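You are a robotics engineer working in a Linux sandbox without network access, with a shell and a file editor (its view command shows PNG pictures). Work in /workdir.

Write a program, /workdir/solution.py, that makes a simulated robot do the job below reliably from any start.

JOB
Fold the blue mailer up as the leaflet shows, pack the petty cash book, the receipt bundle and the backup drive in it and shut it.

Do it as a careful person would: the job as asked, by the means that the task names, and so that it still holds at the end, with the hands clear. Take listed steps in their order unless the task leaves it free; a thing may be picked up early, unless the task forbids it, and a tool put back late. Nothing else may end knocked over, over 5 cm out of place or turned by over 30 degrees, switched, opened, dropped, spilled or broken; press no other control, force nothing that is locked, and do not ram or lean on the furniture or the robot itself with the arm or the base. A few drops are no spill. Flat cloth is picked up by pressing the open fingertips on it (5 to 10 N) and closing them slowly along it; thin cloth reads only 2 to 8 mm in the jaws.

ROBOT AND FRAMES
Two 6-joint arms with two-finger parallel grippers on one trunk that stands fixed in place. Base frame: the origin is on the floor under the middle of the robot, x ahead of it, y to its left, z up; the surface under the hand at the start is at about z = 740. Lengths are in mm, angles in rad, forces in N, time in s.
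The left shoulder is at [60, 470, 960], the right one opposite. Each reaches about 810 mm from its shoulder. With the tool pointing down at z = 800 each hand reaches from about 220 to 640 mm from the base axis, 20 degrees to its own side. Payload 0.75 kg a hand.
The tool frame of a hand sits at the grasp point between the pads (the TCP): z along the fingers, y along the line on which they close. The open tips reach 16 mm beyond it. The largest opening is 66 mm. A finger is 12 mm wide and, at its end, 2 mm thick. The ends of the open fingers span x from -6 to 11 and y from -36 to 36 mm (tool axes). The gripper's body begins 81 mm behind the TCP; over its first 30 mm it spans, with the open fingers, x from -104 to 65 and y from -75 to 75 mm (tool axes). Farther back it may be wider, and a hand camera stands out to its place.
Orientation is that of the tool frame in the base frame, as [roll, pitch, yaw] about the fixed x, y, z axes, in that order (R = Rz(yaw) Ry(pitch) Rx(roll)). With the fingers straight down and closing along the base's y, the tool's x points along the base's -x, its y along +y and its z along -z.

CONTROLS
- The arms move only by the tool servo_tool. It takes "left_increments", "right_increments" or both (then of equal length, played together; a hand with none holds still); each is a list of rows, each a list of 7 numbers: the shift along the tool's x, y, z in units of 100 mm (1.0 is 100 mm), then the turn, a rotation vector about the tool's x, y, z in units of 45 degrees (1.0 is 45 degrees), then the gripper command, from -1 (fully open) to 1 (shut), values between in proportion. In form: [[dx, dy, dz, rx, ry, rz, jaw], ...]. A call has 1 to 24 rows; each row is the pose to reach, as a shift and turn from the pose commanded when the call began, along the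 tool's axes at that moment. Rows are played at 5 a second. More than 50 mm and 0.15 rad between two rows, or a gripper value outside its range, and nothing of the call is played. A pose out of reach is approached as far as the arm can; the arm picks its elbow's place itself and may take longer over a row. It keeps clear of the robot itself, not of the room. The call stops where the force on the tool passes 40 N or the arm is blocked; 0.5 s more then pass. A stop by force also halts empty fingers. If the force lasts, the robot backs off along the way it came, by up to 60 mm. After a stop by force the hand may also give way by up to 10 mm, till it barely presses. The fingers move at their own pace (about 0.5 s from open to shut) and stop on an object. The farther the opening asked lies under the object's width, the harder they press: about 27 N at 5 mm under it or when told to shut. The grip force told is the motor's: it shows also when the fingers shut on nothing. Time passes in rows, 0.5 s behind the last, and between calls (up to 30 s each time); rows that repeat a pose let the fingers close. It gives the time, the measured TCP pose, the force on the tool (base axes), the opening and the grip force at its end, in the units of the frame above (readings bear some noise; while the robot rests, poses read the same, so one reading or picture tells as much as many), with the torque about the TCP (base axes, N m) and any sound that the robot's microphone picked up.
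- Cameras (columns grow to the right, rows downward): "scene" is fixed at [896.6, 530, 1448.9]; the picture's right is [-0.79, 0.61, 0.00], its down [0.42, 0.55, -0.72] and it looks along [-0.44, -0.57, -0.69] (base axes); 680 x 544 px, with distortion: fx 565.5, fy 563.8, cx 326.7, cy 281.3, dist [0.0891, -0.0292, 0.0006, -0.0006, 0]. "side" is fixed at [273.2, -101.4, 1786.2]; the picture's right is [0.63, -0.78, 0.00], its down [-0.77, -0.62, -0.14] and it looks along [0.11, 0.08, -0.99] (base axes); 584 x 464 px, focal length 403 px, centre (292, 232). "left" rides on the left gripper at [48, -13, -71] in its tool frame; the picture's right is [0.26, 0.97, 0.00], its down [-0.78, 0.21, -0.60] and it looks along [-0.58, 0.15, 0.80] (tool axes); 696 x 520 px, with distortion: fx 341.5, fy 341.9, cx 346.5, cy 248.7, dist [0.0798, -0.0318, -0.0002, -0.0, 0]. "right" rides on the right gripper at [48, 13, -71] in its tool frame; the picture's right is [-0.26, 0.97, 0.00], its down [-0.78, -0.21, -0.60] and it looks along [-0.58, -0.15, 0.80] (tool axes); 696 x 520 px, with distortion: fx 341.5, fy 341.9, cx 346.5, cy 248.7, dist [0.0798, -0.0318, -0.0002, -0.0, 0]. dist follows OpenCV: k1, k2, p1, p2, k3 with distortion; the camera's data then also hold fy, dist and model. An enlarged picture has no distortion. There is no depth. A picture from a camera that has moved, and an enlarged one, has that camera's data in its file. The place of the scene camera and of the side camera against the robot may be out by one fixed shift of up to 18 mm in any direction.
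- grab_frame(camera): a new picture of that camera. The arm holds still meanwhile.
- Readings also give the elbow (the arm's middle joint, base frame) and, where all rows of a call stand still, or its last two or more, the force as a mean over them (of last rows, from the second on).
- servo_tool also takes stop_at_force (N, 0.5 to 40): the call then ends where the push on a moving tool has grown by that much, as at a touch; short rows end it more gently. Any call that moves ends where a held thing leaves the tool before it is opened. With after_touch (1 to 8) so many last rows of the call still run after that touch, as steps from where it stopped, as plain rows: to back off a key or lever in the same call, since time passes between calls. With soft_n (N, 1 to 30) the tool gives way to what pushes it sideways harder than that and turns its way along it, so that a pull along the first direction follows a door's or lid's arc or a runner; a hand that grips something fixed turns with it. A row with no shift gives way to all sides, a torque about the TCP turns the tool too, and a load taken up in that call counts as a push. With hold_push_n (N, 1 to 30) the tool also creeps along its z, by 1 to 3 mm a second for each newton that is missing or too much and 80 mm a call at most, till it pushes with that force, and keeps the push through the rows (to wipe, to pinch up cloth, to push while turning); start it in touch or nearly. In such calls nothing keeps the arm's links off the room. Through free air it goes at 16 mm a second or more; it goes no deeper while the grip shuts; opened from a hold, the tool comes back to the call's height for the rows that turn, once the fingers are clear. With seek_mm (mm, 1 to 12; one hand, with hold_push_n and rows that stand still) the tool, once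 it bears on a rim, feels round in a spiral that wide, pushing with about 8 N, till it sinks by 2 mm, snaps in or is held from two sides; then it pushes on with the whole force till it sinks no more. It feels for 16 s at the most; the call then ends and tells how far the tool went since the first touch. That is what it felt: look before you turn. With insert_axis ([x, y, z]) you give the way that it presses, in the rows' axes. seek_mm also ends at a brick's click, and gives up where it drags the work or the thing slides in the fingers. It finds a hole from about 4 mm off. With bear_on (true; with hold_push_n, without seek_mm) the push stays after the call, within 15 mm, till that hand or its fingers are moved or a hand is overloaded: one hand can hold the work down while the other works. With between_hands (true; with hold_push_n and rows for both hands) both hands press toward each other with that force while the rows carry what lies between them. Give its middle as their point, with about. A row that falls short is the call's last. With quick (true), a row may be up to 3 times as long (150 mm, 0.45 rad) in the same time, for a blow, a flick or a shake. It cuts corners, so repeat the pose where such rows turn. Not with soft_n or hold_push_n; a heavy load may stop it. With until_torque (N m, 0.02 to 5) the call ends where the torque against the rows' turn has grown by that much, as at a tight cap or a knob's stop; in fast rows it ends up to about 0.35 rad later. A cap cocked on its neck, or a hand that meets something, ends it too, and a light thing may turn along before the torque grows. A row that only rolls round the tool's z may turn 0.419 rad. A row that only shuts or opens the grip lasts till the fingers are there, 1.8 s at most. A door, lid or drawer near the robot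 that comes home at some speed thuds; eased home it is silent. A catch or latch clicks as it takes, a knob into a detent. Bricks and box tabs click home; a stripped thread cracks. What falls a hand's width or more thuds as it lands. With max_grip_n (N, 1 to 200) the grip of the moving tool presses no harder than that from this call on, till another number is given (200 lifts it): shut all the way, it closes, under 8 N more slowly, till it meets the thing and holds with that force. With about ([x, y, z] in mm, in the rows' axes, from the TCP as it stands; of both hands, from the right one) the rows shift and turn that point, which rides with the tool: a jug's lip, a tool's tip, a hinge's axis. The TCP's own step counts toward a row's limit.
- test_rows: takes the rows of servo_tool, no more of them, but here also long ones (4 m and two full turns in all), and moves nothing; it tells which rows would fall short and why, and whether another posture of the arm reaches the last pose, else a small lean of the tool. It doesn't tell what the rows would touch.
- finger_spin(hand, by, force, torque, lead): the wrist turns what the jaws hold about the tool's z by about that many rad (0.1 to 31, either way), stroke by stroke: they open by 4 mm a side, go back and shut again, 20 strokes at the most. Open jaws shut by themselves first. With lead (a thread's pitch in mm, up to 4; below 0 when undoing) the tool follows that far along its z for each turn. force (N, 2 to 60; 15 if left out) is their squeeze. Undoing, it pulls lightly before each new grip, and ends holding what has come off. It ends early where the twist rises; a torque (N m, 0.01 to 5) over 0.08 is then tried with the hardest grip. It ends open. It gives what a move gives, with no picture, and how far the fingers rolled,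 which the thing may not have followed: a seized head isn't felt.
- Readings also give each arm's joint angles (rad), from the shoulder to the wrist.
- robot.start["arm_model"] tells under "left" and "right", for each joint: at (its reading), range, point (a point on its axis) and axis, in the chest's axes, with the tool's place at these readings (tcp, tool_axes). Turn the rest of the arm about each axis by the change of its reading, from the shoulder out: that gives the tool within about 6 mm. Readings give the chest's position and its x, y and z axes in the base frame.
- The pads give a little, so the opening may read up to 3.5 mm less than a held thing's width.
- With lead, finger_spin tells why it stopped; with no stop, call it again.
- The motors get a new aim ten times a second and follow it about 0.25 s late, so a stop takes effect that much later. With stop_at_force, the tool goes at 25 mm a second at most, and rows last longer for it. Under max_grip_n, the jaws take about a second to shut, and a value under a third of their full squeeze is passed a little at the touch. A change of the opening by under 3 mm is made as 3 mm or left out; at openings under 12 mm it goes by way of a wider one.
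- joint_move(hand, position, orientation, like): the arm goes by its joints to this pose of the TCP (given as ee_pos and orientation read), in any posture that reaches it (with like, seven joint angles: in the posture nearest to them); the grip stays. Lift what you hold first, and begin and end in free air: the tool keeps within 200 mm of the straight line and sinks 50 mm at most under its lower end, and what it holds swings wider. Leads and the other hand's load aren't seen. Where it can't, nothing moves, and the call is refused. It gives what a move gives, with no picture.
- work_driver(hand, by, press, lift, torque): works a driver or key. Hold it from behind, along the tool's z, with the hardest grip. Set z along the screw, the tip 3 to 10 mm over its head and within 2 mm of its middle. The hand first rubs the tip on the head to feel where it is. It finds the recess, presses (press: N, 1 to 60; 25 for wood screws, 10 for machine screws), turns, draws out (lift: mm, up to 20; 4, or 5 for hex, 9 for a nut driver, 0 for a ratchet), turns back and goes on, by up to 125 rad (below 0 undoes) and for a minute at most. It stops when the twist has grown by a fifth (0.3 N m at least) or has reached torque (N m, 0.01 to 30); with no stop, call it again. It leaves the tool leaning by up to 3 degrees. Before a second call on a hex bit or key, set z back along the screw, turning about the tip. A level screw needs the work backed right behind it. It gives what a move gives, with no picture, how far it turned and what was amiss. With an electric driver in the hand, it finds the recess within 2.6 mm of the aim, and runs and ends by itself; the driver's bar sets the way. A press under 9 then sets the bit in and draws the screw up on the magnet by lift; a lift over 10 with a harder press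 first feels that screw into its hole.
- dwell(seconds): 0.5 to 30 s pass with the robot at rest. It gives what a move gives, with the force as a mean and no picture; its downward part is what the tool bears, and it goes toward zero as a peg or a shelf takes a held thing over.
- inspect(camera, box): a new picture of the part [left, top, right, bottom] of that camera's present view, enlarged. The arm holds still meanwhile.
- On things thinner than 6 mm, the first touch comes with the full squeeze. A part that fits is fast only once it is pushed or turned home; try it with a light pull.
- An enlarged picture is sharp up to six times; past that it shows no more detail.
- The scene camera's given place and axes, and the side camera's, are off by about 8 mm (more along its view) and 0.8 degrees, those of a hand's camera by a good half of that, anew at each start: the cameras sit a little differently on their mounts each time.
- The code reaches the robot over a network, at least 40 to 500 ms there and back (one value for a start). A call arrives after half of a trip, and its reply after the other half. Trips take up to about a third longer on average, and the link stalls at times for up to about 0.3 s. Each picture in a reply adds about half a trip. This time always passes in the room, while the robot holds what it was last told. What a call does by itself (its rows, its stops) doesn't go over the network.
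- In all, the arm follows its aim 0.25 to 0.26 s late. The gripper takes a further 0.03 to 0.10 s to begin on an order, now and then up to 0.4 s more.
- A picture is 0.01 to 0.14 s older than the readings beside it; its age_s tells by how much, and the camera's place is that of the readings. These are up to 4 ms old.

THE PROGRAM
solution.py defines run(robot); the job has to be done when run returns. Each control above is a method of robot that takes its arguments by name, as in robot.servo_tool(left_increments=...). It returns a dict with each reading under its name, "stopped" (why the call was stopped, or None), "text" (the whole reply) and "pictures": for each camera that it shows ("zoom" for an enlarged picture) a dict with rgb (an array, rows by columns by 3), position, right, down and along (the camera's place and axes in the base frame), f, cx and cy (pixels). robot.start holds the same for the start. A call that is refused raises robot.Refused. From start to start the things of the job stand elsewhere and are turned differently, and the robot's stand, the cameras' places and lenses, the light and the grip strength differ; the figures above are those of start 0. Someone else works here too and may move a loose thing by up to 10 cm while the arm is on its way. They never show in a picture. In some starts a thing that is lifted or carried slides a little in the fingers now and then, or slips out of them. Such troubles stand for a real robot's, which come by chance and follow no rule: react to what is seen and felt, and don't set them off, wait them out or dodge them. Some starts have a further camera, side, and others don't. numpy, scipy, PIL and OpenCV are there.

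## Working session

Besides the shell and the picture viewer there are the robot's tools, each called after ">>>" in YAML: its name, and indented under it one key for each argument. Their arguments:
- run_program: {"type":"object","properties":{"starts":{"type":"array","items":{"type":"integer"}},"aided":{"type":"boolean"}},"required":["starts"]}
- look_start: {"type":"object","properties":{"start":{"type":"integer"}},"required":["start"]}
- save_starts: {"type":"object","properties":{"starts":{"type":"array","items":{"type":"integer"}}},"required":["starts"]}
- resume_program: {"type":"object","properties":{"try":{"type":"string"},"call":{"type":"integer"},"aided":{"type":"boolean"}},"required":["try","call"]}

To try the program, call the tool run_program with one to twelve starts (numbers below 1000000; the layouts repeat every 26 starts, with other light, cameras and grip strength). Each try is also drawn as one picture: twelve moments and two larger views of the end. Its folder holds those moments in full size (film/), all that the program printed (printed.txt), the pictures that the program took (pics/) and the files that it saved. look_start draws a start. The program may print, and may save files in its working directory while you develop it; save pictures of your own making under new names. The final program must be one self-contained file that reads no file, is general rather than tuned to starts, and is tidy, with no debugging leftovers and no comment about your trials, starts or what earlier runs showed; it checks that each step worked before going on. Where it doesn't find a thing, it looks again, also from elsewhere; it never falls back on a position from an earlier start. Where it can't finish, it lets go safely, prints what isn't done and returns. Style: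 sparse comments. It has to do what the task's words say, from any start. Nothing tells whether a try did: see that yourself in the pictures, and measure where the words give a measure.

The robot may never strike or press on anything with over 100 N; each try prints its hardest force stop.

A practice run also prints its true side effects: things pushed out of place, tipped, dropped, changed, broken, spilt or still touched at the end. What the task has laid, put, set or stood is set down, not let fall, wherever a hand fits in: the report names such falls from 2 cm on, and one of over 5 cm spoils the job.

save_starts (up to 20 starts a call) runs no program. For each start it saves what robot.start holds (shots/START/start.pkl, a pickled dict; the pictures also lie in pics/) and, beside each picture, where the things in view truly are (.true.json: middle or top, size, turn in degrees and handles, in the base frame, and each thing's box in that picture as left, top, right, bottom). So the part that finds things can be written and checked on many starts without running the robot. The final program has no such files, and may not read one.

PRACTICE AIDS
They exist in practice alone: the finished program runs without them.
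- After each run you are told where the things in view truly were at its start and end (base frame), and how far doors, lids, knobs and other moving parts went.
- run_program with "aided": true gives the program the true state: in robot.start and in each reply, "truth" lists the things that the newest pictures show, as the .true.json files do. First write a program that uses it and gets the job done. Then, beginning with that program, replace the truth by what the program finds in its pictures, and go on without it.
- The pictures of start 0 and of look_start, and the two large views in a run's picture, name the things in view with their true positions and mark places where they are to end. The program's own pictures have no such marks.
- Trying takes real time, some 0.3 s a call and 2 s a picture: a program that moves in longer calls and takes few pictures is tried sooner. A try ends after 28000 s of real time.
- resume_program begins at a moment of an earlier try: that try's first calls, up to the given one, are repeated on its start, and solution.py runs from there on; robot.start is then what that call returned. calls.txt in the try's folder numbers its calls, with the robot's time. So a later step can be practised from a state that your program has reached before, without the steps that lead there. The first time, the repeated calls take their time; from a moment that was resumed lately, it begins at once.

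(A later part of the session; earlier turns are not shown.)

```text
truly, at the end (base frame, mm): blue mailer middle [394.0, 5.0, 741.0], turned -90.0 degrees; petty cash book middle [384.0, -4.0, 751.0], turned 0.0 degrees; blue mailer inside top [398.0, 5.0, 743.0], turned -90.0 degrees; receipt bundle middle [387.0, -9.0, 766.0], turned 0.0 degrees; backup drive middle [381.0, 21.0, 781.0], turned -180.0 degrees; blue mailer left wall top middle [393.0, 110.0, 810.0], turned to 93.6 degrees (shut 90.0, open 0.0); blue mailer right wall top middle [394.0, -100.0, 810.0], turned to 92.7 degrees (shut 90.0, open 0.0); blue mailer left front ear middle [356.0, 110.0, 775.0], turned to 89.6 degrees (shut 90.0, open 0.0); blue mailer right front ear middle [357.0, -100.0, 775.0], turned to 89.6 degrees (shut 90.0, open 0.0); blue mailer left lid wing middle [393.0, 101.0, 782.0], turned to 92.5 degrees (shut 90.0, open 0.0); blue mailer left outer wall middle [393.0, 114.0, 776.0], turned to 89.6 degrees (shut 90.0, open 0.0); blue mailer left inner wall middle [393.0, 107.0, 776.0], turned to 85.8 degrees (shut 90.0, open 0.0); blue mailer right lid wing middle [394.0, -91.0, 782.0], turned to 91.8 degrees (shut 90.0, open 0.0); blue mailer right outer wall middle [394.0, -103.0, 776.0], turned to 89.6 degrees (shut 90.0, open 0.0); blue mailer right inner wall middle [394.0, -96.0, 776.0], turned to 86.7 degrees (shut 90.0, open 0.0); blue mailer left back ear middle [429.0, 111.0, 774.0], turned to 89.6 degrees (shut 90.0, open 0.0)
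truly, parts that move: blue mailer right outer wall turns from 90 (shut) to 0 (open) degrees: 0 at the start, 0 to 90.4 on the way, 89.6 at the end; blue mailer right wall top turns from 90 (shut) to 0 (open) degrees: 0 at the start, 0 to 98.6 on the way, 92.7 at the end; blue mailer right front ear turns from 90 (shut) to 0 (open) degrees: -0 at the start, -43.9 to 141.2 on the way, 89.6 at the end; blue mailer right inner wall turns from 90 (shut) to 0 (open) degrees: 0 at the start, 0 to 112.2 on the way, 86.7 at the end; blue mailer left back ear turns from 90 (shut) to 0 (open) degrees: 0 at the start, -35.7 to 144.2 on the way, 89.6 at the end; blue mailer back wall turns from 90 (shut) to 0 (open) degrees: -0 at the start, -0 to 150.3 on the way, 91.1 at the end; blue mailer left outer wall turns from 90 (shut) to 0 (open) degrees: 0 at the start, -1.4 to 90.4 on the way, 89.6 at the end; blue mailer left lid wing turns from 90 (shut) to 0 (open) degrees: 0 at the start, -22.5 to 156.2 on the way, 92.5 at the end
DONE t=1154 helped 0

start 56: the program ran to its end; ended at 1518 s after 954 calls; force stops 0; side effects: none; picture: runs/054_start56/film.png
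truly, at the start (base frame, mm): blue mailer middle [277.0, 47.0, 741.0], turned -112.0 degrees; petty cash book middle [635.0, -229.0, 748.0], turned -174.0 degrees; blue mailer inside top [280.0, 45.0, 743.0], turned -112.0 degrees; receipt bundle middle [464.0, -291.0, 748.0], turned -89.0 degrees; backup drive middle [544.0, 246.0, 748.0], turned -127.0 degrees; blue mailer left outer wall middle [330.0, 180.0, 741.0], turned to 0.0 degrees (shut 90.0, open 0.0); blue mailer left back ear middle [420.0, 135.0, 741.0], turned to 0.0 degrees (shut 90.0, open 0.0); blue mailer left wall top middle [344.0, 215.0, 741.0], turned to 0.0 degrees (shut 90.0, open 0.0); blue mailer back wall middle [370.0, 9.0, 741.0], turned to -0.0 degrees (shut 90.0, open 0.0); blue mailer left inner wall middle [358.0, 249.0, 741.0], turned to 0.0 degrees (shut 90.0, open 0.0); blue mailer left front ear middle [235.0, 210.0, 741.0], turned to -0.0 degrees (shut 90.0, open 0.0); blue mailer front wall middle [183.0, 85.0, 741.0], turned to 0.0 degrees (shut 90.0, open 0.0); blue mailer right lid wing middle [417.0, -143.0, 741.0], turned to 0.0 degrees (shut 90.0, open 0.0); blue mailer right back ear middle [318.0, -116.0, 741.0], turned to 0.0 degrees (shut 90.0, open 0.0); blue mailer left lid wing middle [510.0, 85.0, 741.0], turned to 0.0 degrees (shut 90.0, open 0.0); blue mailer lid middle [462.0, -28.0, 741.0], turned to 0.0 degrees (shut 90.0, open 0.0)
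truly, at the end (base frame, mm): blue mailer middle [401.0, 2.0, 741.0], turned -90.0 degrees; petty cash book middle [389.0, -12.0, 751.0], turned -179.0 degrees; blue mailer inside top [405.0, 2.0, 743.0], turned -90.0 degrees; receipt bundle middle [391.0, -9.0, 766.0], turned 0.0 degrees; backup drive middle [390.0, 10.0, 781.0], turned -180.0 degrees; blue mailer left wall top middle [401.0, 108.0, 811.0], turned to 87.9 degrees (shut 90.0, open 0.0); blue mailer right wall top middle [401.0, -103.0, 810.0], turned to 91.7 degrees (shut 90.0, open 0.0); blue mailer left front ear middle [364.0, 107.0, 775.0], turned to 89.6 degrees (shut 90.0, open 0.0); blue mailer right front ear middle [364.0, -103.0, 775.0], turned to 89.6 degrees (shut 90.0, open 0.0); blue mailer left lid wing middle [401.0, 98.0, 782.0], turned to 92.9 degrees (shut 90.0, open 0.0); blue mailer left outer wall middle [401.0, 111.0, 776.0], turned to 89.6 degrees (shut 90.0, open 0.0); blue mailer left inner wall middle [401.0, 104.0, 777.0], turned to 91.5 degrees (shut 90.0, open 0.0); blue mailer right lid wing middle [401.0, -94.0, 782.0], turned to 92.0 degrees (shut 90.0, open 0.0); blue mailer right outer wall middle [401.0, -106.0, 776.0], turned to 89.6 degrees (shut 90.0, open 0.0); blue mailer right inner wall middle [401.0, -99.0, 776.0], turned to 87.8 degrees (shut 90.0, open 0.0); blue mailer lid middle [401.0, 2.0, 808.0], turned to 90.9 degrees (shut 90.0, open 0.0)
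truly, parts that move: blue mailer left outer wall turns from 90 (shut) to 0 (open) degrees: 0 at the start, -0.7 to 90.4 on the way, 89.6 at the end; blue mailer left back ear turns from 90 (shut) to 0 (open) degrees: 0 at the start, -29.5 to 148.6 on the way, 89.6 at the end; blue mailer left wall top turns from 90 (shut) to 0 (open) degrees: 0 at the start, 0 to 100 on the way, 87.9 at the end; blue mailer back wall turns from 90 (shut) to 0 (open) degrees: -0 at the start, -0 to 148.6 on the way, 91.1 at the end; blue mailer left inner wall turns from 90 (shut) to 0 (open) degrees: 0 at the start, 0 to 111.6 on the way, 91.5 at the end; blue mailer left front ear turns from 90 (shut) to 0 (open) degrees: -0 at the start, -48.9 to 143.2 on the way, 89.6 at the end; blue mailer front wall turns from 90 (shut) to 0 (open) degrees: 0 at the start, 0 to 152.3 on the way, 89.3 at the end; blue mailer right lid wing turns from 90 (shut) to 0 (open) degrees: 0 at the start, -0.7 to 154.7 on the way, 92 at the end
Trouble with packing the receipt bundle: the receipt bundle slipped
DONE t=1516 helped 1

start 63: the program ran to its end; ended at 1466 s after 854 calls; force stops 0; side effects: none; picture: runs/054_start63/film.png
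truly, at the start (base frame, mm): blue mailer middle [298.0, -14.0, 741.0], turned -79.0 degrees; petty cash book middle [631.0, -244.0, 748.0], turned -77.0 degrees; blue mailer inside top [302.0, -13.0, 743.0], turned -79.0 degrees; receipt bundle middle [498.0, -290.0, 748.0], turned 160.0 degrees; backup drive middle [634.0, 226.0, 748.0], turned -5.0 degrees; blue mailer right inner wall middle [339.0, -228.0, 741.0], turned to 0.0 degrees (shut 90.0, open 0.0); blue mailer right wall top middle [332.0, -191.0, 741.0], turned to 0.0 degrees (shut 90.0, open 0.0); blue mailer right back ear middle [422.0, -128.0, 741.0], turned to 0.0 degrees (shut 90.0, open 0.0); blue mailer right outer wall middle [325.0, -154.0, 741.0], turned to 0.0 degrees (shut 90.0, open 0.0); blue mailer right lid wing middle [519.0, -97.0, 741.0], turned to 0.0 degrees (shut 90.0, open 0.0); blue mailer left outer wall middle [272.0, 127.0, 741.0], turned to 0.0 degrees (shut 90.0, open 0.0); blue mailer right front ear middle [226.0, -165.0, 741.0], turned to -0.0 degrees (shut 90.0, open 0.0); blue mailer left wall top middle [265.0, 164.0, 741.0], turned to 0.0 degrees (shut 90.0, open 0.0); blue mailer left back ear middle [371.0, 137.0, 741.0], turned to 0.0 degrees (shut 90.0, open 0.0); blue mailer left front ear middle [175.0, 100.0, 741.0], turned to -0.0 degrees (shut 90.0, open 0.0); blue mailer back wall middle [398.0, 5.0, 741.0], turned to -0.0 degrees (shut 90.0, open 0.0)
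truly, at the end (base frame, mm): blue mailer middle [409.0, 3.0, 741.0], turned -92.0 degrees; petty cash book middle [400.0, -10.0, 751.0], turned -3.0 degrees; blue mailer inside top [413.0, 3.0, 743.0], turned -92.0 degrees; receipt bundle middle [398.0, -9.0, 766.0], turned 178.0 degrees; backup drive middle [395.0, 8.0, 781.0], turned -2.0 degrees; blue mailer left wall top middle [413.0, 108.0, 810.0], turned to 93.6 degrees (shut 90.0, open 0.0); blue mailer right wall top middle [404.0, -102.0, 810.0], turned to 94.5 degrees (shut 90.0, open 0.0); blue mailer left front ear middle [376.0, 109.0, 775.0], turned to 89.6 degrees (shut 90.0, open 0.0); blue mailer right front ear middle [368.0, -101.0, 775.0], turned to 89.6 degrees (shut 90.0, open 0.0); blue mailer left lid wing middle [413.0, 99.0, 782.0], turned to 92.9 degrees (shut 90.0, open 0.0); blue mailer left outer wall middle [413.0, 111.0, 776.0], turned to 89.6 degrees (shut 90.0, open 0.0); blue mailer right lid wing middle [405.0, -93.0, 782.0], turned to 91.6 degrees (shut 90.0, open 0.0); blue mailer right outer wall middle [404.0, -106.0, 776.0], turned to 89.6 degrees (shut 90.0, open 0.0); blue mailer left inner wall middle [413.0, 104.0, 776.0], turned to 85.8 degrees (shut 90.0, open 0.0); blue mailer right inner wall middle [404.0, -98.0, 776.0], turned to 84.9 degrees (shut 90.0, open 0.0); blue mailer left back ear middle [449.0, 107.0, 774.0], turned to 89.6 degrees (shut 90.0, open 0.0)
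truly, parts that move: blue mailer right inner wall turns from 90 (shut) to 0 (open) degrees: 0 at the start, 0 to 110.5 on the way, 84.9 at the end; blue mailer right wall top turns from 90 (shut) to 0 (open) degrees: 0 at the start, 0 to 99.4 on the way, 94.5 at the end; blue mailer right back ear turns from 90 (shut) to 0 (open) degrees: 0 at the start, -31.4 to 148.1 on the way, 89.6 at the end; blue mailer right outer wall turns from 90 (shut) to 0 (open) degrees: 0 at the start, 0 to 90.4 on the way, 89.6 at the end; blue mailer right lid wing turns from 90 (shut) to 0 (open) degrees: 0 at the start, 0 to 159.9 on the way, 91.6 at the end; blue mailer left outer wall turns from 90 (shut) to 0 (open) degrees: 0 at the start, 0 to 90.4 on the way, 89.6 at the end; blue mailer right front ear turns from 90 (shut) to 0 (open) degrees: -0 at the start, -48.6 to 143.7 on the way, 89.6 at the end; blue mailer left wall top turns from 90 (shut) to 0 (open) degrees: 0 at the start, 0 to 98.3 on the way, 93.6 at the end
DONE t=1464 helped 0

start 64: the program ran to its end; ended at 1279 s after 858 calls; force stops 0; side effects: none; picture: runs/054_start64/film.png
truly, at the start (base frame, mm): blue mailer middle [281.0, 16.0, 741.0], turned -103.0 degrees; petty cash book middle [638.0, -227.0, 748.0], turned -78.0 degrees; blue mailer inside top [284.0, 15.0, 743.0], turned -103.0 degrees; receipt bundle middle [415.0, -320.0, 748.0], turned -132.0 degrees; backup drive middle [665.0, 239.0, 748.0], turned -63.0 degrees; blue mailer left outer wall middle [313.0, 155.0, 741.0], turned to 0.0 degrees (shut 90.0, open 0.0); blue mailer left back ear middle [408.0, 124.0, 741.0], turned to 0.0 degrees (shut 90.0, open 0.0); blue mailer left wall top middle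 [322.0, 192.0, 741.0], turned to 0.0 degrees (shut 90.0, open 0.0); blue mailer right back ear middle [347.0, -138.0, 741.0], turned to 0.0 degrees (shut 90.0, open 0.0); blue mailer back wall middle [379.0, -7.0, 741.0], turned to -0.0 degrees (shut 90.0, open 0.0); blue mailer right lid wing middle [449.0, -150.0, 741.0], turned to 0.0 degrees (shut 90.0, open 0.0); blue mailer left inner wall middle [330.0, 228.0, 741.0], turned to 0.0 degrees (shut 90.0, open 0.0); blue mailer left front ear middle [214.0, 170.0, 741.0], turned to -0.0 degrees (shut 90.0, open 0.0); blue mailer right inner wall middle [231.0, -197.0, 741.0], turned to 0.0 degrees (shut 90.0, open 0.0); blue mailer right wall top middle [239.0, -160.0, 741.0], turned to 0.0 degrees (shut 90.0, open 0.0); blue mailer right outer wall middle [248.0, -123.0, 741.0], turned to 0.0 degrees (shut 90.0, open 0.0)
truly, at the end (base frame, mm): blue mailer middle [404.0, 1.0, 741.0], turned -94.0 degrees; petty cash book middle [394.0, -10.0, 751.0], turned -4.0 degrees; blue mailer inside top [408.0, 0.0, 743.0], turned -94.0 degrees; receipt bundle middle [394.0, -14.0, 766.0], turned 176.0 degrees; backup drive middle [394.0, 4.0, 781.0], turned -3.0 degrees; blue mailer left wall top middle [412.0, 106.0, 811.0], turned to 89.0 degrees (shut 90.0, open 0.0); blue mailer right wall top middle [397.0, -104.0, 811.0], turned to 89.3 degrees (shut 90.0, open 0.0); blue mailer left front ear middle [375.0, 108.0, 775.0], turned to 89.6 degrees (shut 90.0, open 0.0); blue mailer right front ear middle [360.0, -102.0, 775.0], turned to 89.6 degrees (shut 90.0, open 0.0); blue mailer left lid wing middle [411.0, 96.0, 782.0], turned to 94.0 degrees (shut 90.0, open 0.0); blue mailer left outer wall middle [412.0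, 109.0, 776.0], turned to 89.6 degrees (shut 90.0, open 0.0); blue mailer right lid wing middle [398.0, -95.0, 782.0], turned to 93.5 degrees (shut 90.0, open 0.0); blue mailer right outer wall middle [397.0, -108.0, 776.0], turned to 89.6 degrees (shut 90.0, open 0.0); blue mailer left inner wall middle [411.0, 102.0, 777.0], turned to 90.4 degrees (shut 90.0, open 0.0); blue mailer right inner wall middle [397.0, -101.0, 777.0], turned to 90.1 degrees (shut 90.0, open 0.0); blue mailer left back ear middle [447.0, 103.0, 774.0], turned to 89.6 degrees (shut 90.0, open 0.0)
truly, parts that move: blue mailer left outer wall turns from 90 (shut) to 0 (open) degrees: 0 at the start, 0 to 90.4 on the way, 89.6 at the end; blue mailer left back ear turns from 90 (shut) to 0 (open) degrees: 0 at the start, -37.8 to 146.3 on the way, 89.6 at the end; blue mailer left wall top turns from 90 (shut) to 0 (open) degrees: 0 at the start, 0 to 99.9 on the way, 89 at the end; blue mailer right back ear turns from 90 (shut) to 0 (open) degrees: 0 at the start, -37.8 to 147.7 on the way, 89.6 at the end; blue mailer back wall turns from 90 (shut) to 0 (open) degrees: -0 at the start, -0 to 150.7 on the way, 91.1 at the end; blue mailer right lid wing turns from 90 (shut) to 0 (open) degrees: 0 at the start, 0 to 157.8 on the way, 93.5 at the end; blue mailer left inner wall turns from 90 (shut) to 0 (open) degrees: 0 at the start, 0 to 111.8 on the way, 90.4 at the end; blue mailer left front ear turns from 90 (shut) to 0 (open) degrees: -0 at the start, -46.6 to 140.8 on the way, 89.6 at the end
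DONE t=1278 helped 0

start 65: the program ran to its end; ended at 1489 s after 930 calls; force stops 2, the hardest at 40 N; side effects: none; picture: runs/054_start65/film.png
truly, at the start (base frame, mm): blue mailer middle [284.0, -116.0, 741.0], turned -62.0 degrees; petty cash book middle [547.0, -309.0, 748.0], turned 100.0 degrees; blue mailer inside top [288.0, -114.0, 743.0], turned -62.0 degrees; receipt bundle middle [431.0, -442.0, 748.0], turned -170.0 degrees; backup drive middle [618.0, 175.0, 748.0], turned 160.0 degrees; blue mailer back wall middle [373.0, -68.0, 741.0], turned to -0.0 degrees (shut 90.0, open 0.0); blue mailer left back ear middle [308.0, 50.0, 741.0], turned to 0.0 degrees (shut 90.0, open 0.0); blue mailer right inner wall middle [388.0, -308.0, 741.0], turned to 0.0 degrees (shut 90.0, open 0.0); blue mailer left lid wing middle [403.0, 88.0, 741.0], turned to 0.0 degrees (shut 90.0, open 0.0); blue mailer lid middle [461.0, -21.0, 741.0], turned to 0.0 degrees (shut 90.0, open 0.0); blue mailer right wall top middle [371.0, -275.0, 741.0], turned to 0.0 degrees (shut 90.0, open 0.0); blue mailer left outer wall middle [216.0, 10.0, 741.0], turned to 0.0 degrees (shut 90.0, open 0.0); blue mailer right outer wall middle [352.0, -242.0, 741.0], turned to 0.0 degrees (shut 90.0, open 0.0); blue mailer left wall top middle [198.0, 43.0, 741.0], turned to 0.0 degrees (shut 90.0, open 0.0); blue mailer right front ear middle [261.0, -282.0, 741.0], turned to -0.0 degrees (shut 90.0, open 0.0); blue mailer left inner wall middle [180.0, 76.0, 741.0], turned to 0.0 degrees (shut 90.0, open 0.0)
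truly, at the end (base frame, mm): blue mailer middle [389.0, 13.0, 741.0], turned -87.0 degrees; petty cash book middle [381.0, 0.0, 751.0], turned -177.0 degrees; blue mailer inside top [393.0, 13.0, 743.0], turned -87.0 degrees; receipt bundle middle [380.0, -3.0, 766.0], turned -177.0 degrees; backup drive middle [376.0, 17.0, 781.0], turned 4.0 degrees; blue mailer left wall top middle [383.0, 118.0, 810.0], turned to 93.6 degrees (shut 90.0, open 0.0); blue mailer right wall top middle [394.0, -92.0, 810.0], turned to 93.6 degrees (shut 90.0, open 0.0); blue mailer left front ear middle [347.0, 116.0, 775.0], turned to 89.6 degrees (shut 90.0, open 0.0); blue mailer right front ear middle [358.0, -94.0, 775.0], turned to 89.6 degrees (shut 90.0, open 0.0); blue mailer left lid wing middle [384.0, 108.0, 782.0], turned to 93.7 degrees (shut 90.0, open 0.0); blue mailer left outer wall middle [383.0, 121.0, 776.0], turned to 89.6 degrees (shut 90.0, open 0.0); blue mailer right lid wing middle [394.0, -83.0, 782.0], turned to 92.3 degrees (shut 90.0, open 0.0); blue mailer right outer wall middle [394.0, -95.0, 776.0], turned to 89.6 degrees (shut 90.0, open 0.0); blue mailer left inner wall middle [384.0, 114.0, 776.0], turned to 85.8 degrees (shut 90.0, open 0.0); blue mailer right inner wall middle [394.0, -88.0, 776.0], turned to 85.8 degrees (shut 90.0, open 0.0); blue mailer left back ear middle [419.0, 120.0, 774.0], turned to 89.6 degrees (shut 90.0, open 0.0)
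truly, parts that move: blue mailer back wall turns from 90 (shut) to 0 (open) degrees: -0 at the start, -0 to 149.8 on the way, 90.8 at the end; blue mailer left back ear turns from 90 (shut) to 0 (open) degrees: 0 at the start, -33.9 to 148.9 on the way, 89.6 at the end; blue mailer right inner wall turns from 90 (shut) to 0 (open) degrees: 0 at the start, 0 to 112.9 on the way, 85.8 at the end; blue mailer left lid wing turns from 90 (shut) to 0 (open) degrees: 0 at the start, -17.4 to 157.8 on the way, 93.7 at the end; blue mailer lid turns from 90 (shut) to 0 (open) degrees: 0 at the start, -2 to 91.2 on the way, 91.2 at the end; blue mailer right wall top turns from 90 (shut) to 0 (open) degrees: 0 at the start, 0 to 99.9 on the way, 93.6 at the end; blue mailer left outer wall turns from 90 (shut) to 0 (open) degrees: 0 at the start, -0.2 to 90.4 on the way, 89.6 at the end; blue mailer right outer wall turns from 90 (shut) to 0 (open) degrees: 0 at the start, 0 to 90.4 on the way, 89.6 at the end
Trouble with rolling a side wall in: stopped in row 6 (right hand): the force on the tool passed its limit at 40 N (the readings are from after the stop); the commanded pose is now the measured one
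Trouble with rolling a side wall in: stopped in row 2 (right hand): the force on the tool passed its limit at 40 N (the readings are from after the stop); the commanded pose is now the measured one
DONE t=1488 helped 0

start 67: the program ran to its end; ended at 1415 s after 877 calls; force stops 0; side effects: none; picture: runs/054_start67/film.png
truly, at the start (base frame, mm): blue mailer middle [335.0, 11.0, 741.0], turned -92.0 degrees; petty cash book middle [694.0, -173.0, 748.0], turned 175.0 degrees; blue mailer inside top [339.0, 10.0, 743.0], turned -92.0 degrees; receipt bundle middle [517.0, -294.0, 748.0], turned -155.0 degrees; backup drive middle [722.0, 280.0, 748.0], turned -37.0 degrees; blue mailer right outer wall middle [330.0, -132.0, 741.0], turned to 0.0 degrees (shut 90.0, open 0.0); blue mailer right wall top middle [329.0, -170.0, 741.0], turned to 0.0 degrees (shut 90.0, open 0.0); blue mailer right inner wall middle [327.0, -207.0, 741.0], turned to 0.0 degrees (shut 90.0, open 0.0); blue mailer right front ear middle [231.0, -121.0, 741.0], turned to -0.0 degrees (shut 90.0, open 0.0); blue mailer right back ear middle [430.0, -128.0, 741.0], turned to 0.0 degrees (shut 90.0, open 0.0); blue mailer left outer wall middle [341.0, 153.0, 741.0], turned to 0.0 degrees (shut 90.0, open 0.0); blue mailer left wall top middle [342.0, 191.0, 741.0], turned to 0.0 degrees (shut 90.0, open 0.0); blue mailer left inner wall middle [344.0, 229.0, 741.0], turned to 0.0 degrees (shut 90.0, open 0.0); blue mailer left front ear middle [241.0, 149.0, 741.0], turned to -0.0 degrees (shut 90.0, open 0.0); blue mailer left back ear middle [440.0, 142.0, 741.0], turned to 0.0 degrees (shut 90.0, open 0.0); blue mailer front wall middle [235.0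, 14.0, 741.0], turned to 0.0 degrees (shut 90.0, open 0.0)
truly, at the end (base frame, mm): blue mailer middle [403.0, 1.0, 741.0], turned -85.0 degrees; petty cash book middle [395.0, -12.0, 751.0], turned -175.0 degrees; blue mailer inside top [407.0, 1.0, 743.0], turned -85.0 degrees; receipt bundle middle [396.0, -12.0, 766.0], turned -175.0 degrees; backup drive middle [391.0, 8.0, 781.0], turned 4.0 degrees; blue mailer left wall top middle [395.0, 106.0, 811.0], turned to 85.9 degrees (shut 90.0, open 0.0); blue mailer right wall top middle [412.0, -104.0, 811.0], turned to 89.3 degrees (shut 90.0, open 0.0); blue mailer left front ear middle [358.0, 103.0, 775.0], turned to 89.6 degrees (shut 90.0, open 0.0); blue mailer right front ear middle [375.0, -107.0, 775.0], turned to 89.6 degrees (shut 90.0, open 0.0); blue mailer left lid wing middle [396.0, 96.0, 782.0], turned to 93.3 degrees (shut 90.0, open 0.0); blue mailer left outer wall middle [394.0, 109.0, 776.0], turned to 89.6 degrees (shut 90.0, open 0.0); blue mailer left inner wall middle [395.0, 102.0, 777.0], turned to 93.4 degrees (shut 90.0, open 0.0); blue mailer right lid wing middle [412.0, -96.0, 782.0], turned to 89.8 degrees (shut 90.0, open 0.0); blue mailer right outer wall middle [412.0, -107.0, 776.0], turned to 89.6 degrees (shut 90.0, open 0.0); blue mailer right inner wall middle [412.0, -100.0, 777.0], turned to 90.1 degrees (shut 90.0, open 0.0); blue mailer left back ear middle [430.0, 109.0, 774.0], turned to 89.6 degrees (shut 90.0, open 0.0)
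truly, parts that move: blue mailer right outer wall turns from 90 (shut) to 0 (open) degrees: 0 at the start, -0.1 to 90.4 on the way, 89.6 at the end; blue mailer right wall top turns from 90 (shut) to 0 (open) degrees: 0 at the start, 0 to 99.3 on the way, 89.3 at the end; blue mailer right inner wall turns from 90 (shut) to 0 (open) degrees: 0 at the start, 0 to 111.6 on the way, 90.1 at the end; blue mailer right front ear turns from 90 (shut) to 0 (open) degrees: -0 at the start, -40.2 to 142.3 on the way, 89.6 at the end; blue mailer right back ear turns from 90 (shut) to 0 (open) degrees: 0 at the start, -33.1 to 149 on the way, 89.6 at the end; blue mailer left outer wall turns from 90 (shut) to 0 (open) degrees: 0 at the start, 0 to 90.4 on the way, 89.6 at the end; blue mailer left wall top turns from 90 (shut) to 0 (open) degrees: 0 at the start, 0 to 99.1 on the way, 85.9 at the end; blue mailer left inner wall turns from 90 (shut) to 0 (open) degrees: 0 at the start, 0 to 109.7 on the way, 93.4 at the end
DONE t=1413 helped 0

start 78: the program ran to its end; ended at 1262 s after 848 calls; force stops 0; side effects: none; picture: runs/054_start78/film.png
truly, at the start (base frame, mm): blue mailer middle [327.0, 29.0, 741.0], turned -94.0 degrees; petty cash book middle [589.0, -198.0, 748.0], turned 42.0 degrees; blue mailer inside top [331.0, 28.0, 743.0], turned -94.0 degrees; receipt bundle middle [451.0, -220.0, 748.0], turned 59.0 degrees; backup drive middle [578.0, 288.0, 748.0], turned -13.0 degrees; blue mailer left outer wall middle [338.0, 171.0, 741.0], turned to 0.0 degrees (shut 90.0, open 0.0); blue mailer left wall top middle [341.0, 209.0, 741.0], turned to 0.0 degrees (shut 90.0, open 0.0); blue mailer left front ear middle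 [238.0, 171.0, 741.0], turned to -0.0 degrees (shut 90.0, open 0.0); blue mailer left back ear middle [437.0, 156.0, 741.0], turned to 0.0 degrees (shut 90.0, open 0.0); blue mailer right wall top middle [314.0, -152.0, 741.0], turned to 0.0 degrees (shut 90.0, open 0.0); blue mailer right outer wall middle [317.0, -114.0, 741.0], turned to 0.0 degrees (shut 90.0, open 0.0); blue mailer right inner wall middle [311.0, -189.0, 741.0], turned to 0.0 degrees (shut 90.0, open 0.0); blue mailer left inner wall middle [344.0, 246.0, 741.0], turned to 0.0 degrees (shut 90.0, open 0.0); blue mailer front wall middle [227.0, 36.0, 741.0], turned to 0.0 degrees (shut 90.0, open 0.0); blue mailer back wall middle [428.0, 21.0, 741.0], turned to -0.0 degrees (shut 90.0, open 0.0); blue mailer right back ear middle [417.0, -113.0, 741.0], turned to 0.0 degrees (shut 90.0, open 0.0)
truly, at the end (base frame, mm): blue mailer middle [398.0, 4.0, 741.0], turned -93.0 degrees; petty cash book middle [389.0, -9.0, 751.0], turned -3.0 degrees; blue mailer inside top [402.0, 4.0, 743.0], turned -93.0 degrees; backup drive middle [386.0, 13.0, 781.0], turned -2.0 degrees; blue mailer left wall top middle [403.0, 109.0, 810.0], turned to 92.4 degrees (shut 90.0, open 0.0); blue mailer right wall top middle [394.0, -101.0, 810.0], turned to 91.0 degrees (shut 90.0, open 0.0); blue mailer left front ear middle [366.0, 111.0, 775.0], turned to 89.6 degrees (shut 90.0, open 0.0); blue mailer right front ear middle [357.0, -99.0, 775.0], turned to 89.6 degrees (shut 90.0, open 0.0); blue mailer left lid wing middle [403.0, 100.0, 782.0], turned to 92.6 degrees (shut 90.0, open 0.0); blue mailer left outer wall middle [403.0, 113.0, 776.0], turned to 89.6 degrees (shut 90.0, open 0.0); blue mailer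 right lid wing middle [394.0, -91.0, 782.0], turned to 93.6 degrees (shut 90.0, open 0.0); blue mailer right outer wall middle [393.0, -104.0, 776.0], turned to 89.6 degrees (shut 90.0, open 0.0); blue mailer left inner wall middle [403.0, 105.0, 776.0], turned to 87.0 degrees (shut 90.0, open 0.0); blue mailer right inner wall middle [394.0, -97.0, 776.0], turned to 88.4 degrees (shut 90.0, open 0.0); blue mailer left back ear middle [439.0, 108.0, 774.0], turned to 89.6 degrees (shut 90.0, open 0.0); blue mailer right back ear middle [429.0, -102.0, 774.0], turned to 89.6 degrees (shut 90.0, open 0.0)
truly, parts that move: blue mailer left outer wall turns from 90 (shut) to 0 (open) degrees: 0 at the start, 0 to 90.4 on the way, 89.6 at the end; blue mailer left wall top turns from 90 (shut) to 0 (open) degrees: 0 at the start, 0 to 99.2 on the way, 92.4 at the end; blue mailer left front ear turns from 90 (shut) to 0 (open) degrees: -0 at the start, -48.3 to 144.8 on the way, 89.6 at the end; blue mailer left back ear turns from 90 (shut) to 0 (open) degrees: 0 at the start, -38.8 to 147.3 on the way, 89.6 at the end; blue mailer right wall top turns from 90 (shut) to 0 (open) degrees: 0 at the start, 0 to 99.8 on the way, 91 at the end; blue mailer right outer wall turns from 90 (shut) to 0 (open) degrees: 0 at the start, 0 to 90.4 on the way, 89.6 at the end; blue mailer right inner wall turns from 90 (shut) to 0 (open) degrees: 0 at the start, 0 to 113.3 on the way, 88.4 at the end; blue mailer left inner wall turns from 90 (shut) to 0 (open) degrees: 0 at the start, -0.1 to 113.1 on the way, 87 at the end
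DONE t=1260 helped 0
```

```bash
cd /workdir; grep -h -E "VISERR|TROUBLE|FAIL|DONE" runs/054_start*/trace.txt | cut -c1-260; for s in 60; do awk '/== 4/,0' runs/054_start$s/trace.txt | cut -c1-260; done
```

```text
DONE t=1219 helped 0
TROUBLE folding the back wall the left arm cannot reach [550.  83. 795.] crease_back_wall:1449 push_back_wall:1437 go:615
DONE t=1142 helped 0
373 obs [407 -1 0.8] front=90 earFR=-26 #25 e.outerR-6 e.innerR+13 VISERR 
DONE t=1176 helped 1
DONE t=1212 helped 0
DONE t=1154 helped 0
VISERR receipt bundle
TROUBLE packing the receipt bundle the receipt bundle slipped <lambda>:1711 put_in:1681
DONE t=1516 helped 1
FAIL rolling the left side in t=1234 Failed rolling a side wall in did not succeed <lambda>:1841 fold_side:1630 see_to:1931 see_to:1177
DONE t=1464 helped 0
DONE t=1278 helped 0
TROUBLE rolling a side wall in stopped in row 6 (right hand): the force on the tool passed its limit at 40 N (the readings are from after the stop); the commanded pose is now the me attempt:1624 roll_side:1578 go:615
TROUBLE rolling a side wall in stopped in row 2 (right hand): the force on the tool passed its limit at 40 N (the readings are from after the stop); the commanded pose is now the me attempt:1627 press_side:1599 stand_by:1100
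DONE t=1488 helped 0
DONE t=1413 helped 0
DONE t=1260 helped 0
== 4 rolling the left side in
> rolling a side wall in 0
833 obs [399 4 -0.3]  #55
> raising an outer wall 78
> lifting a side flap 2
853   squeezed [399 4 -0.5]  |l p[-10 230   4] m[2 6 0] F[ 1  5 20] w42 #56
861   pried [399 3 -0.7]  |l p[-13 196  62] m[-1  0  0] F[-1  0 -4] w0 #57
873 obs [399 3 -0.8]  #58
> lifting a side flap 3.5
893   squeezed [400 3 -0.7]  |l p[-11 230   5] m[1 5 1] F[ 2  4 18] w46 #59
901   pried [400 2 -0.8] topL=17 innerL=43 |l p[-11 199  63] m[1 3 2] F[-3  7  1] w42 #60
913 obs [400 2 -0.9]  #61
MARK priedL call 572
928   caught [400 2 -0.8] outerL=3 topL=6 innerL=35 |l p[-23 210  31] m[-1 -1  0] F[-5  4  3] w2 #62
939   outer held [400 2 -0.8] outerL=80 topL=3 innerL=21 |l p[-23 114 111] m[-1  1 -2] F[-4  7 -2] w2 |r p[-14 -54   2] m[-3 -1  1] F[ 0  0 21] w0 #63
949 obs [400 2 -0.9] innerL=27 #64 e.lid+3
MARK raisedL call 597
980   top held [399 2 -0.8] earBL=90 outerL=90 topL=22 innerL=130 |l p[-21 109  42] m[ 1 -3  4] F[-3  3  4] w37 #65
987   roll [399 2 -0.8] earFL=90 topL=19 innerL=137 |l p[-23 100  10] m[-1 -2  2] F[ 0 -1  4] w44 #66
991   pinched [399 2 -0.6] topL=58 innerL=121 |l p[-23 107  13] m[-1  2 -2] F[ 4 -6 -3] w9 #67
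996   rocked [398 3 0.0]  |l p[-25 109  12] m[-3  2 -1] F[-6  6 11] w10 #68
1001   rocked [398 3 0.0] topL=62 innerL=118 |l p[-25 111  12] m[-3  2 -1] F[-4  1 12] w15 #69
1012 obs [398 3 -0.1] earBL=87 earFL=87 #70 e.earBL-6 e.lid+4 e.earFL+9
1012 obs [398 3 -0.1]  #71 e.earBL-6 e.lid+3 e.earFL+9
> rolling a side wall in 1
MARK raisedL call 641
1042   roll [398 3 -0.2] topL=46 innerL=114 |l p[-22 101  10] m[ 0 -1  2] F[ 1 -3  3] w45 #72
1046   pinched [399 2 -0.2] earBL=90 earFL=90 topL=59 innerL=121 |l p[-22 104  12] m[ 0 -1 -3] F[  7 -11  -2] w8 #73
1051   rocked [396 4 0.6]  |l p[-26 107  12] m[-4  0 -1] F[-4  3  9] w10 #74
1056   rocked [396 4 0.6] topL=62 innerL=117 |l p[-25 110  11] m[-3  0 -1] F[-4  1 12] w15 #75
1066 obs [397 4 0.3] earBL=87 earFL=87 #76 e.earBL-5 e.lid+3 e.earFL+8
1066 obs [397 4 0.3]  #77 e.earBL-6 e.lid+3 e.earFL+7
> rolling a side wall in 2
MARK raisedL call 680
1097   roll [397 4 0.2] topL=47 innerL=114 |l p[-23 101   9] m[-1 -1  2] F[ 1 -3  3] w43 #78
1102   pinched [397 3 0.3] earBL=90 earFL=90 topL=59 innerL=121 |l p[-21 104  13] m[ 1 -1 -2] F[  8 -11  -3] w8 #79
1107   rocked [396 5 1.0]  |l p[-24 107  12] m[-2  0  0] F[-3  2  8] w9 #80
1112   rocked [396 5 1.0] topL=63 innerL=117 |l p[-24 109  12] m[-2 -1 -1] F[-2  0 11] w15 #81
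1122 obs [396 5 1.0] earBL=87 earFL=87 #82 e.earBL-7 e.lid+3 e.earFL+6
1122 obs [396 5 1.0]  #83 e.earBL-7 e.lid+3 e.earFL+4
> rolling a side wall in 3
MARK raisedL call 719
1153   roll [396 5 1.0] topL=47 innerL=113 |l p[-22 101   9] m[ 0 -1  1] F[ 1 -4  3] w45 #84
1158   pinched [397 3 0.6] earBL=90 earFL=90 topL=59 innerL=121 |l p[-20 104  13] m[ 2 -1 -2] F[  8 -11  -4] w8 #85
1163   rocked [395 6 1.8]  |l p[-25 107  13] m[-3  0  0] F[-4  3 10] w9 #86
1168   rocked [395 6 1.8] topL=62 innerL=117 |l p[-24 110  12] m[-2  0 -1] F[-5  3 15] w15 #87
1178 obs [395 6 1.8] earBL=87 earFL=87 #88 e.earBL-7 e.lid+3 e.earFL+6
1178 obs [395 5 1.8]  #89 e.earBL-7 e.lid+3 e.earFL+5
> rolling a side wall in 4
MARK raisedL call 758
1210   roll [395 5 1.7] earBL=90 topL=47 innerL=114 |l p[-21 102   9] m[1 0 1] F[ 0 -2  2] w43 #90
1214   pinched [395 4 1.9] earFL=90 topL=59 innerL=121 |l p[-21 105  13] m[ 1  0 -2] F[  7 -11  -4] w8 #91
1219   rocked [394 5 2.5]  |l p[-24 107  12] m[-2  0 -1] F[-4  3  9] w10 #92
1224   rocked [394 5 2.5] topL=63 innerL=117 |l p[-24 109  12] m[-2  0 -1] F[-1 -2 11] w14 #93
1234 obs [394 5 2.7] earBL=87 earFL=87 #94 e.earBL-7 e.lid+3 e.earFL+8
1234 obs [394 5 2.7]  #95 e.earBL-7 e.lid+3 e.earFL+7
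FAIL rolling the left side in t=1234 Failed rolling a side wall in did not succeed <lambda>:1841 fold_side:1630 see_to:1931 see_to:1177
1234   failed [394 5 2.7]  |l p[-41 287 191] m[1 1 1] F[ 6 -3 -2] w66 |r p[-15 -55   2] m[-6  1  1] F[ 0  1 22] w0 #96
```

```bash
cd /workdir; for d in runs/054_start*; do echo "## $d"; grep -E "outer held|top held|  roll |pinched \[|rocked|  pressed|rolling a side" $d/trace.txt | grep -v "wings" | sed -E 's/\[[0-9]+ -?[0-9]+ -?[0-9.]+\]//; s/\|[lr] p\[[^]]*\] m\[[^]]*\]//g; s/ear[A-Z]+=[0-9]+//g' | cut -c1-130 | awk '{printf "%s;", $0} /pressed/ {print ""}' | sed -E 's/ +/ /g; s/#[0-9]+//g; s/> rolling a side wall in/>/g' | cut -c1-700 | head -2; done
```

```text
## runs/054_start19
> 0;676 outer held front=89 outerR=80 topR=8 innerR=16 F[ 0 0 24] w0 F[-5 -7 -4] w2 ;717 top held outerR=89 topR=98 innerR=50 F[-2 -1 5] w37 ;724 roll innerR=62 F[2 2 3] w44 ;728 pinched topR=69 innerR=111 F[ 6 8 -5] w8 ;732 rocked topR=80 innerR=100 F[-6 -6 11] w10 ~heard: click, click ;763 pressed topR=88 innerR=92 F[ 7 10 17] w0 ;
> 0;878 outer held wingL=-1 outerL=80 topL=14 innerL=11 F[-5 5 -3] w2 F[ 1 2 20] w0 ;919 top held outerL=90 topL=100 innerL=44 F[-3 1 6] w37 ;925 roll innerL=63 F[ 0 -3 4] w44 ;929 pinched topL=68 innerL=112 F[ 8 -10 -5] w8 ;934 rocked topL=80 innerL=100 F[-4 4 10] w10 ~heard: click, click ;962 pressed topL=87 innerL=93 F[ 9 -9 18] w0 ;
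## runs/054_start40
> 0;666 outer held front=87 wingR=1 outerR=78 topR=7 innerR=18 F[ 1 -1 22] w0 F[-5 -7 -2] w2 ;702 top held outerR=89 topR=98 innerR=49 F[-3 -2 5] w37 ;707 roll innerR=62 F[1 2 4] w45 ;710 pinched topR=67 innerR=113 F[ 8 12 -7] w8 ;714 rocked topR=78 innerR=102 F[-6 -6 11] w10 ;717 rocked topR=82 innerR=99 F[-4 -3 13] w14 ~heard: click, click ;744 pressed topR=94 innerR=86 F[ 9 10 21] w0 ;
> 0;847 outer held wingL=-2 outerL=80 topL=11 innerL=13 F[-5 7 -5] w2 F[-2 -1 23] w0 ;882 top held outerL=90 topL=100 innerL=48 F[-3 2 5] w36 ;888 roll innerL=59 F[ 1 -3 4] w44 ;891 pinched topL=70 innerL=110 F[ 8 -9 -3] w8 ;895 rocked topL=80 innerL=100 F[-4 6 9] w10 ~heard: click, click ;920 pressed topL=90 innerL=90 F[ 12 -14 18] w0 ;
## runs/054_start44
> 0;638 outer held front=88 back=87 outerR=78 topR=20 innerR=6 F[ 0 -2 22] w0 F[-4 -7 -1] w2 ;678 top held outerR=90 topR=99 innerR=48 F[-2 0 5] w37 ;684 roll innerR=62 F[1 3 4] w44 ;688 pinched topR=68 innerR=112 F[ 7 11 -4] w8 ;692 rocked topR=78 innerR=102 F[-4 -3 11] w9 ;696 rocked topR=82 innerR=98 F[-6 -3 12] w14 ~heard: click, click ;727 pressed topR=94 innerR=86 F[ 9 10 20] w0 ;
> 0;839 outer held wingL=-2 outerL=79 topL=20 innerL=6 F[-4 6 -4] w2 F[ 0 1 23] w0 ;878 top held outerL=90 topL=100 innerL=48 F[-2 1 5] w37 ;884 roll innerL=62 F[ 1 -2 3] w44 ;887 pinched topL=68 innerL=112 F[ 7 -11 -8] w8 ;891 rocked topL=78 innerL=102 F[-5 4 7] w10 ;895 rocked topL=82 innerL=98 F[-3 1 11] w15 ~heard: click, click ;924 pressed topL=95 innerL=86 F[ 8 -10 22] w0 ;
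## runs/054_start45
> 0;682 outer held front=88 wingR=1 outerR=79 topR=19 innerR=6 F[ 1 -1 24] w0 F[-5 -6 -4] w2 ;724 top held outerR=90 topR=100 innerR=48 F[-2 0 5] w37 ;730 roll innerR=61 F[0 3 3] w45 ;734 pinched topR=69 innerR=111 F[ 6 6 -5] w9 ;739 rocked topR=80 innerR=100 F[-5 -4 11] w10 ~heard: click, click ;770 pressed topR=90 innerR=90 F[ 8 7 18] w0 ;
> 0;866 outer held outerL=79 topL=4 innerL=21 F[-5 6 -1] w2 F[ 1 2 22] w0 ;908 top held outerL=89 topL=98 innerL=51 F[-2 0 5] w37 ;914 roll innerL=63 F[ 0 -1 3] w45 ;918 pinched topL=71 innerL=109 F[ 6 -9 -6] w9 ;923 rocked topL=80 innerL=100 F[-4 4 9] w10 ~heard: click, click ;954 pressed topL=91 innerL=90 F[ 10 -12 18] w0 ;
## runs/054_start55
> 0;657 outer held front=86 outerR=77 topR=22 innerR=5 F[ 1 -2 22] w0 F[-4 -6 -3] w2 ;698 top held outerR=89 topR=98 innerR=57 F[-2 -1 4] w37 ;704 roll innerR=64 F[2 3 2] w44 ;707 pinched topR=68 innerR=112 F[ 8 13 -7] w8 ;711 rocked topR=78 innerR=102 F[-4 -2 11] w10 ;714 rocked topR=82 innerR=99 F[-3 2 10] w14 ~heard: click, click ;744 pressed topR=93 innerR=87 F[ 6 6 22] w0 ;
> 0;834 outer held outerL=80 topL=9 innerL=16 F[-4 6 -3] w2 F[ 2 3 21] w0 ;872 top held outerL=89 topL=98 innerL=50 F[0 1 5] w37 ;878 roll innerL=62 F[ 0 -3 3] w44 ;881 pinched topL=69 innerL=111 F[ 7 -12 -2] w8 ;885 rocked topL=79 innerL=101 F[-2 2 8] w10 ;888 rocked F[-5 2 12] w15 ~heard: click, click ;918 pressed topL=95 innerL=86 F[ 3 -4 30] w0 ;
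## runs/054_start56
> 0;806 outer held outerR=81 topR=8 innerR=15 F[-1 0 22] w0 F[-5 -6 -4] w2 ;849 top held outerR=89 topR=98 innerR=47 F[-2 -2 5] w37 ;857 roll innerR=60 F[3 3 5] w44 ;862 pinched front=88 topR=70 innerR=110 F[ 4 6 -3] w8 ;868 rocked topR=80 innerR=100 F[-2 -3 10] w9 ~heard: click, click ;900 pressed topR=92 innerR=88 F[10 13 19] w0 ;
> 0;1033 outer held wingL=-2 outerL=79 topL=18 innerL=8 F[-3 6 -4] w2 F[ 0 0 22] w0 ;1075 top held outerL=90 topL=100 innerL=48 F[-1 1 5] w37 ;1083 roll innerL=62 F[ 0 -3 4] w44 ;1088 pinched topL=68 innerL=112 F[ 7 -13 -8] w8 ;1094 rocked topL=79 innerL=101 F[-4 2 5] w10 ;1099 rocked topL=83 innerL=98 F[-2 1 10] w15 ~heard: click, click ;1131 pressed topL=87 innerL=93 F[ 6 -5 17] w0 ;
## runs/054_start60
> 0;707 outer held outerR=77 topR=21 innerR=7 F[ 0 0 24] w0 F[-3 -5 -3] w2 ;750 top held front=89 outerR=90 topR=100 innerR=44 F[-1 0 7] w37 ;756 roll innerR=62 F[0 2 4] w44 ;760 pinched topR=69 innerR=111 F[ 6 9 -5] w8 ;766 rocked topR=80 innerR=101 F[-2 0 12] w9 ~heard: click, click ;797 pressed topR=91 innerR=88 F[ 8 10 21] w0 ;
> 0;939 outer held outerL=80 topL=3 innerL=21 F[-4 7 -2] w2 F[ 0 0 21] w0 ;980 top held outerL=90 topL=22 innerL=130 F[-3 3 4] w37 ;987 roll topL=19 innerL=137 F[ 0 -1 4] w44 ;991 pinched topL=58 innerL=121 F[ 4 -6 -3] w9 ;996 rocked F[-6 6 11] w10 ;1001 rocked topL=62 innerL=118 F[-4 1 12] w15 ;> 1;1042 roll topL=46 innerL=114 F[ 1 -3 3] w45 ;1046 pinched topL=59 innerL=121 F[ 7 -11 -2] w8 ;1051 rocked F[-4 3 9] w10 ;1056 rocked topL=62 innerL=117 F[-4 1 12] w15 ;> 2;1097 roll topL=47 innerL=114 F[ 1 -3 3] w43 ;1102 pinched topL=59 innerL=121 F[ 8 -11 -3] w8 ;1107 rocked F[-3 2 8] w9 ;1112 rocked topL=63 innerL=117 F[-2 0 11] w15 ;> 3;1153 roll topL=47 innerL=113 F[ 1 -4 3] w45 ;1158 pinche
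## runs/054_start63
> 0;827 outer held front=87 outerR=77 topR=19 innerR=8 F[ 0 -2 22] w0 F[-5 -6 -3] w2 ;872 top held outerR=90 topR=99 innerR=52 F[-2 -1 6] w37 ;879 roll innerR=62 F[1 3 3] w44 ;885 pinched topR=70 innerR=110 F[ 6 9 -3] w8 ;891 rocked topR=80 innerR=101 F[-5 -4 10] w10 ~heard: click, click ;925 pressed topR=95 innerR=85 F[10 12 22] w0 ;
> 0;1065 outer held wingL=-2 outerL=81 topL=8 innerL=15 F[-4 6 -3] w2 F[ 1 1 23] w0 ;1110 top held outerL=89 topL=98 innerL=47 F[-2 1 5] w37 ;1118 roll innerL=61 F[-1 -1 4] w44 ;1124 pinched topL=71 innerL=109 F[ 5 -7 -5] w8 ;1130 rocked topL=80 innerL=101 F[-6 6 12] w10 ~heard: click, click ;1163 pressed topL=95 innerL=86 F[ 10 -11 20] w0 ;
## runs/054_start64
> 0;709 outer held front=89 back=89 outerR=78 topR=12 innerR=13 F[ 0 -1 23] w0 F[-4 -6 -4] w2 ;750 top held outerR=90 topR=100 innerR=46 F[-1 0 7] w37 ;756 roll innerR=61 F[2 3 4] w44 ;761 pinched topR=68 innerR=112 F[ 9 12 -5] w8 ;765 rocked topR=79 innerR=101 F[-2 -1 9] w10 ;770 rocked topR=83 innerR=98 F[-3 0 12] w14 ~heard: click, click ;801 pressed topR=89 innerR=91 F[ 9 11 18] w0 ;
> 0;922 outer held wingL=-2 outerL=78 topL=12 innerL=15 F[-5 6 -1] w2 F[ 2 2 20] w0 ;963 top held outerL=90 topL=100 innerL=47 F[-2 0 6] w37 ;970 roll innerL=63 F[ 2 -2 4] w44 ;974 pinched topL=68 innerL=112 F[ 6 -10 -4] w8 ;979 rocked topL=80 innerL=101 F[-7 6 10] w10 ~heard: click, click ;1010 pressed topL=89 innerL=91 F[ 8 -9 19] w0 ;
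## runs/054_start65
> 0;682 outer held front=88 outerR=78 topR=19 innerR=8 F[ 1 -1 22] w0 F[-6 -8 -1] w2 ;723 top held outerR=90 topR=100 innerR=50 F[-2 -1 4] w37 ;729 roll innerR=62 F[1 3 3] w44 ;733 pinched topR=67 innerR=113 F[ 6 11 -5] w8 ;738 rocked topR=78 innerR=102 F[-6 -4 8] w10 ;742 rocked topR=82 innerR=98 F[-4 -1 12] w15 ~heard: click, click ;774 pressed topR=95 innerR=86 F[ 8 8 25] w0 ;
> 0;893 outer held wingL=-2 outerL=79 topL=8 innerL=18 F[-2 5 -3] w2 F[-1 -2 23] w0 ;934 top held outerL=89 topL=98 innerL=48 F[-3 1 4] w36 ;940 roll innerL=61 F[ 0 -2 3] w44 ;TROUBLE rolling a side wall in stopped in row 6 (right hand): the force on the tool passed its limit at 40 N (the readings are fro;> 1;1043 roll outerL=89 topL=77 innerL=85 F[ 0 -2 3] w43 ;1047 pinched topL=68 innerL=112 F[ 6 -12 -3] w8 ;1052 rocked topL=79 innerL=101 F[-7 5 7] w10 ;1056 rocked topL=82 innerL=98 F[-5 1 12] w15 ~heard: click, click ;1087 pressed topL=87 innerL=92 F[ 9 -12 22] w0 ;
## runs/054_start67
> 0;817 outer held outerR=78 topR=19 innerR=7 F[ 0 0 23] w0 F[-5 -8 -3] w2 ;859 top held front=86 outerR=90 topR=99 innerR=50 F[-3 -1 5] w37 ;867 roll innerR=62 F[2 2 3] w44 ;872 pinched topR=68 innerR=112 F[ 7 12 -6] w8 ;877 rocked topR=79 innerR=101 F[-6 -4 11] w10 ;882 rocked F[-7 -3 15] w15 ~heard: click, click ;915 pressed topR=88 innerR=91 F[10 9 19] w0 ;
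> 0;1040 outer held wingL=-2 outerL=81 topL=9 innerL=14 F[-4 6 -4] w2 F[ 0 2 22] w0 ;1084 top held outerL=90 topL=99 innerL=42 F[-2 2 5] w37 ;1091 roll innerL=61 F[ 0 -2 3] w44 ;1095 pinched topL=70 innerL=110 F[ 3 -4 -2] w8 ;1101 rocked topL=80 innerL=100 F[-4 5 10] w10 ~heard: click, click ;1133 pressed topL=86 innerL=94 F[ 8 -8 15] w0 ;
## runs/054_start78
> 0;693 outer held back=88 outerR=80 topR=18 innerR=6 F[ 0 -1 23] w0 F[-4 -7 -5] w2 ;735 top held outerR=90 topR=100 innerR=47 F[-1 -1 4] w37 ;742 roll innerR=60 F[0 1 3] w44 ;746 pinched topR=67 innerR=113 F[ 7 11 -7] w8 ;751 rocked topR=78 innerR=102 F[-6 -8 10] w9 ;755 rocked topR=83 innerR=98 F[-6 -6 12] w15 ~heard: click, click ;786 pressed topR=91 innerR=89 F[ 8 10 16] w0 ;
> 0;906 outer held wingL=-1 outerL=80 topL=7 innerL=17 F[-5 7 -2] w2 F[ 1 0 24] w0 ;948 top held outerL=90 topL=99 innerL=48 F[-3 2 6] w36 ;955 roll innerL=61 F[ 1 -3 4] w44 ;959 pinched topL=67 innerL=113 F[ 8 -11 -6] w8 ;964 rocked topL=78 innerL=102 F[-5 5 11] w9 ;968 rocked topL=83 innerL=98 F[-8 6 13] w15 ~heard: click, click ;999 pressed topL=93 innerL=88 F[ 10 -10 18] w0 ;
```

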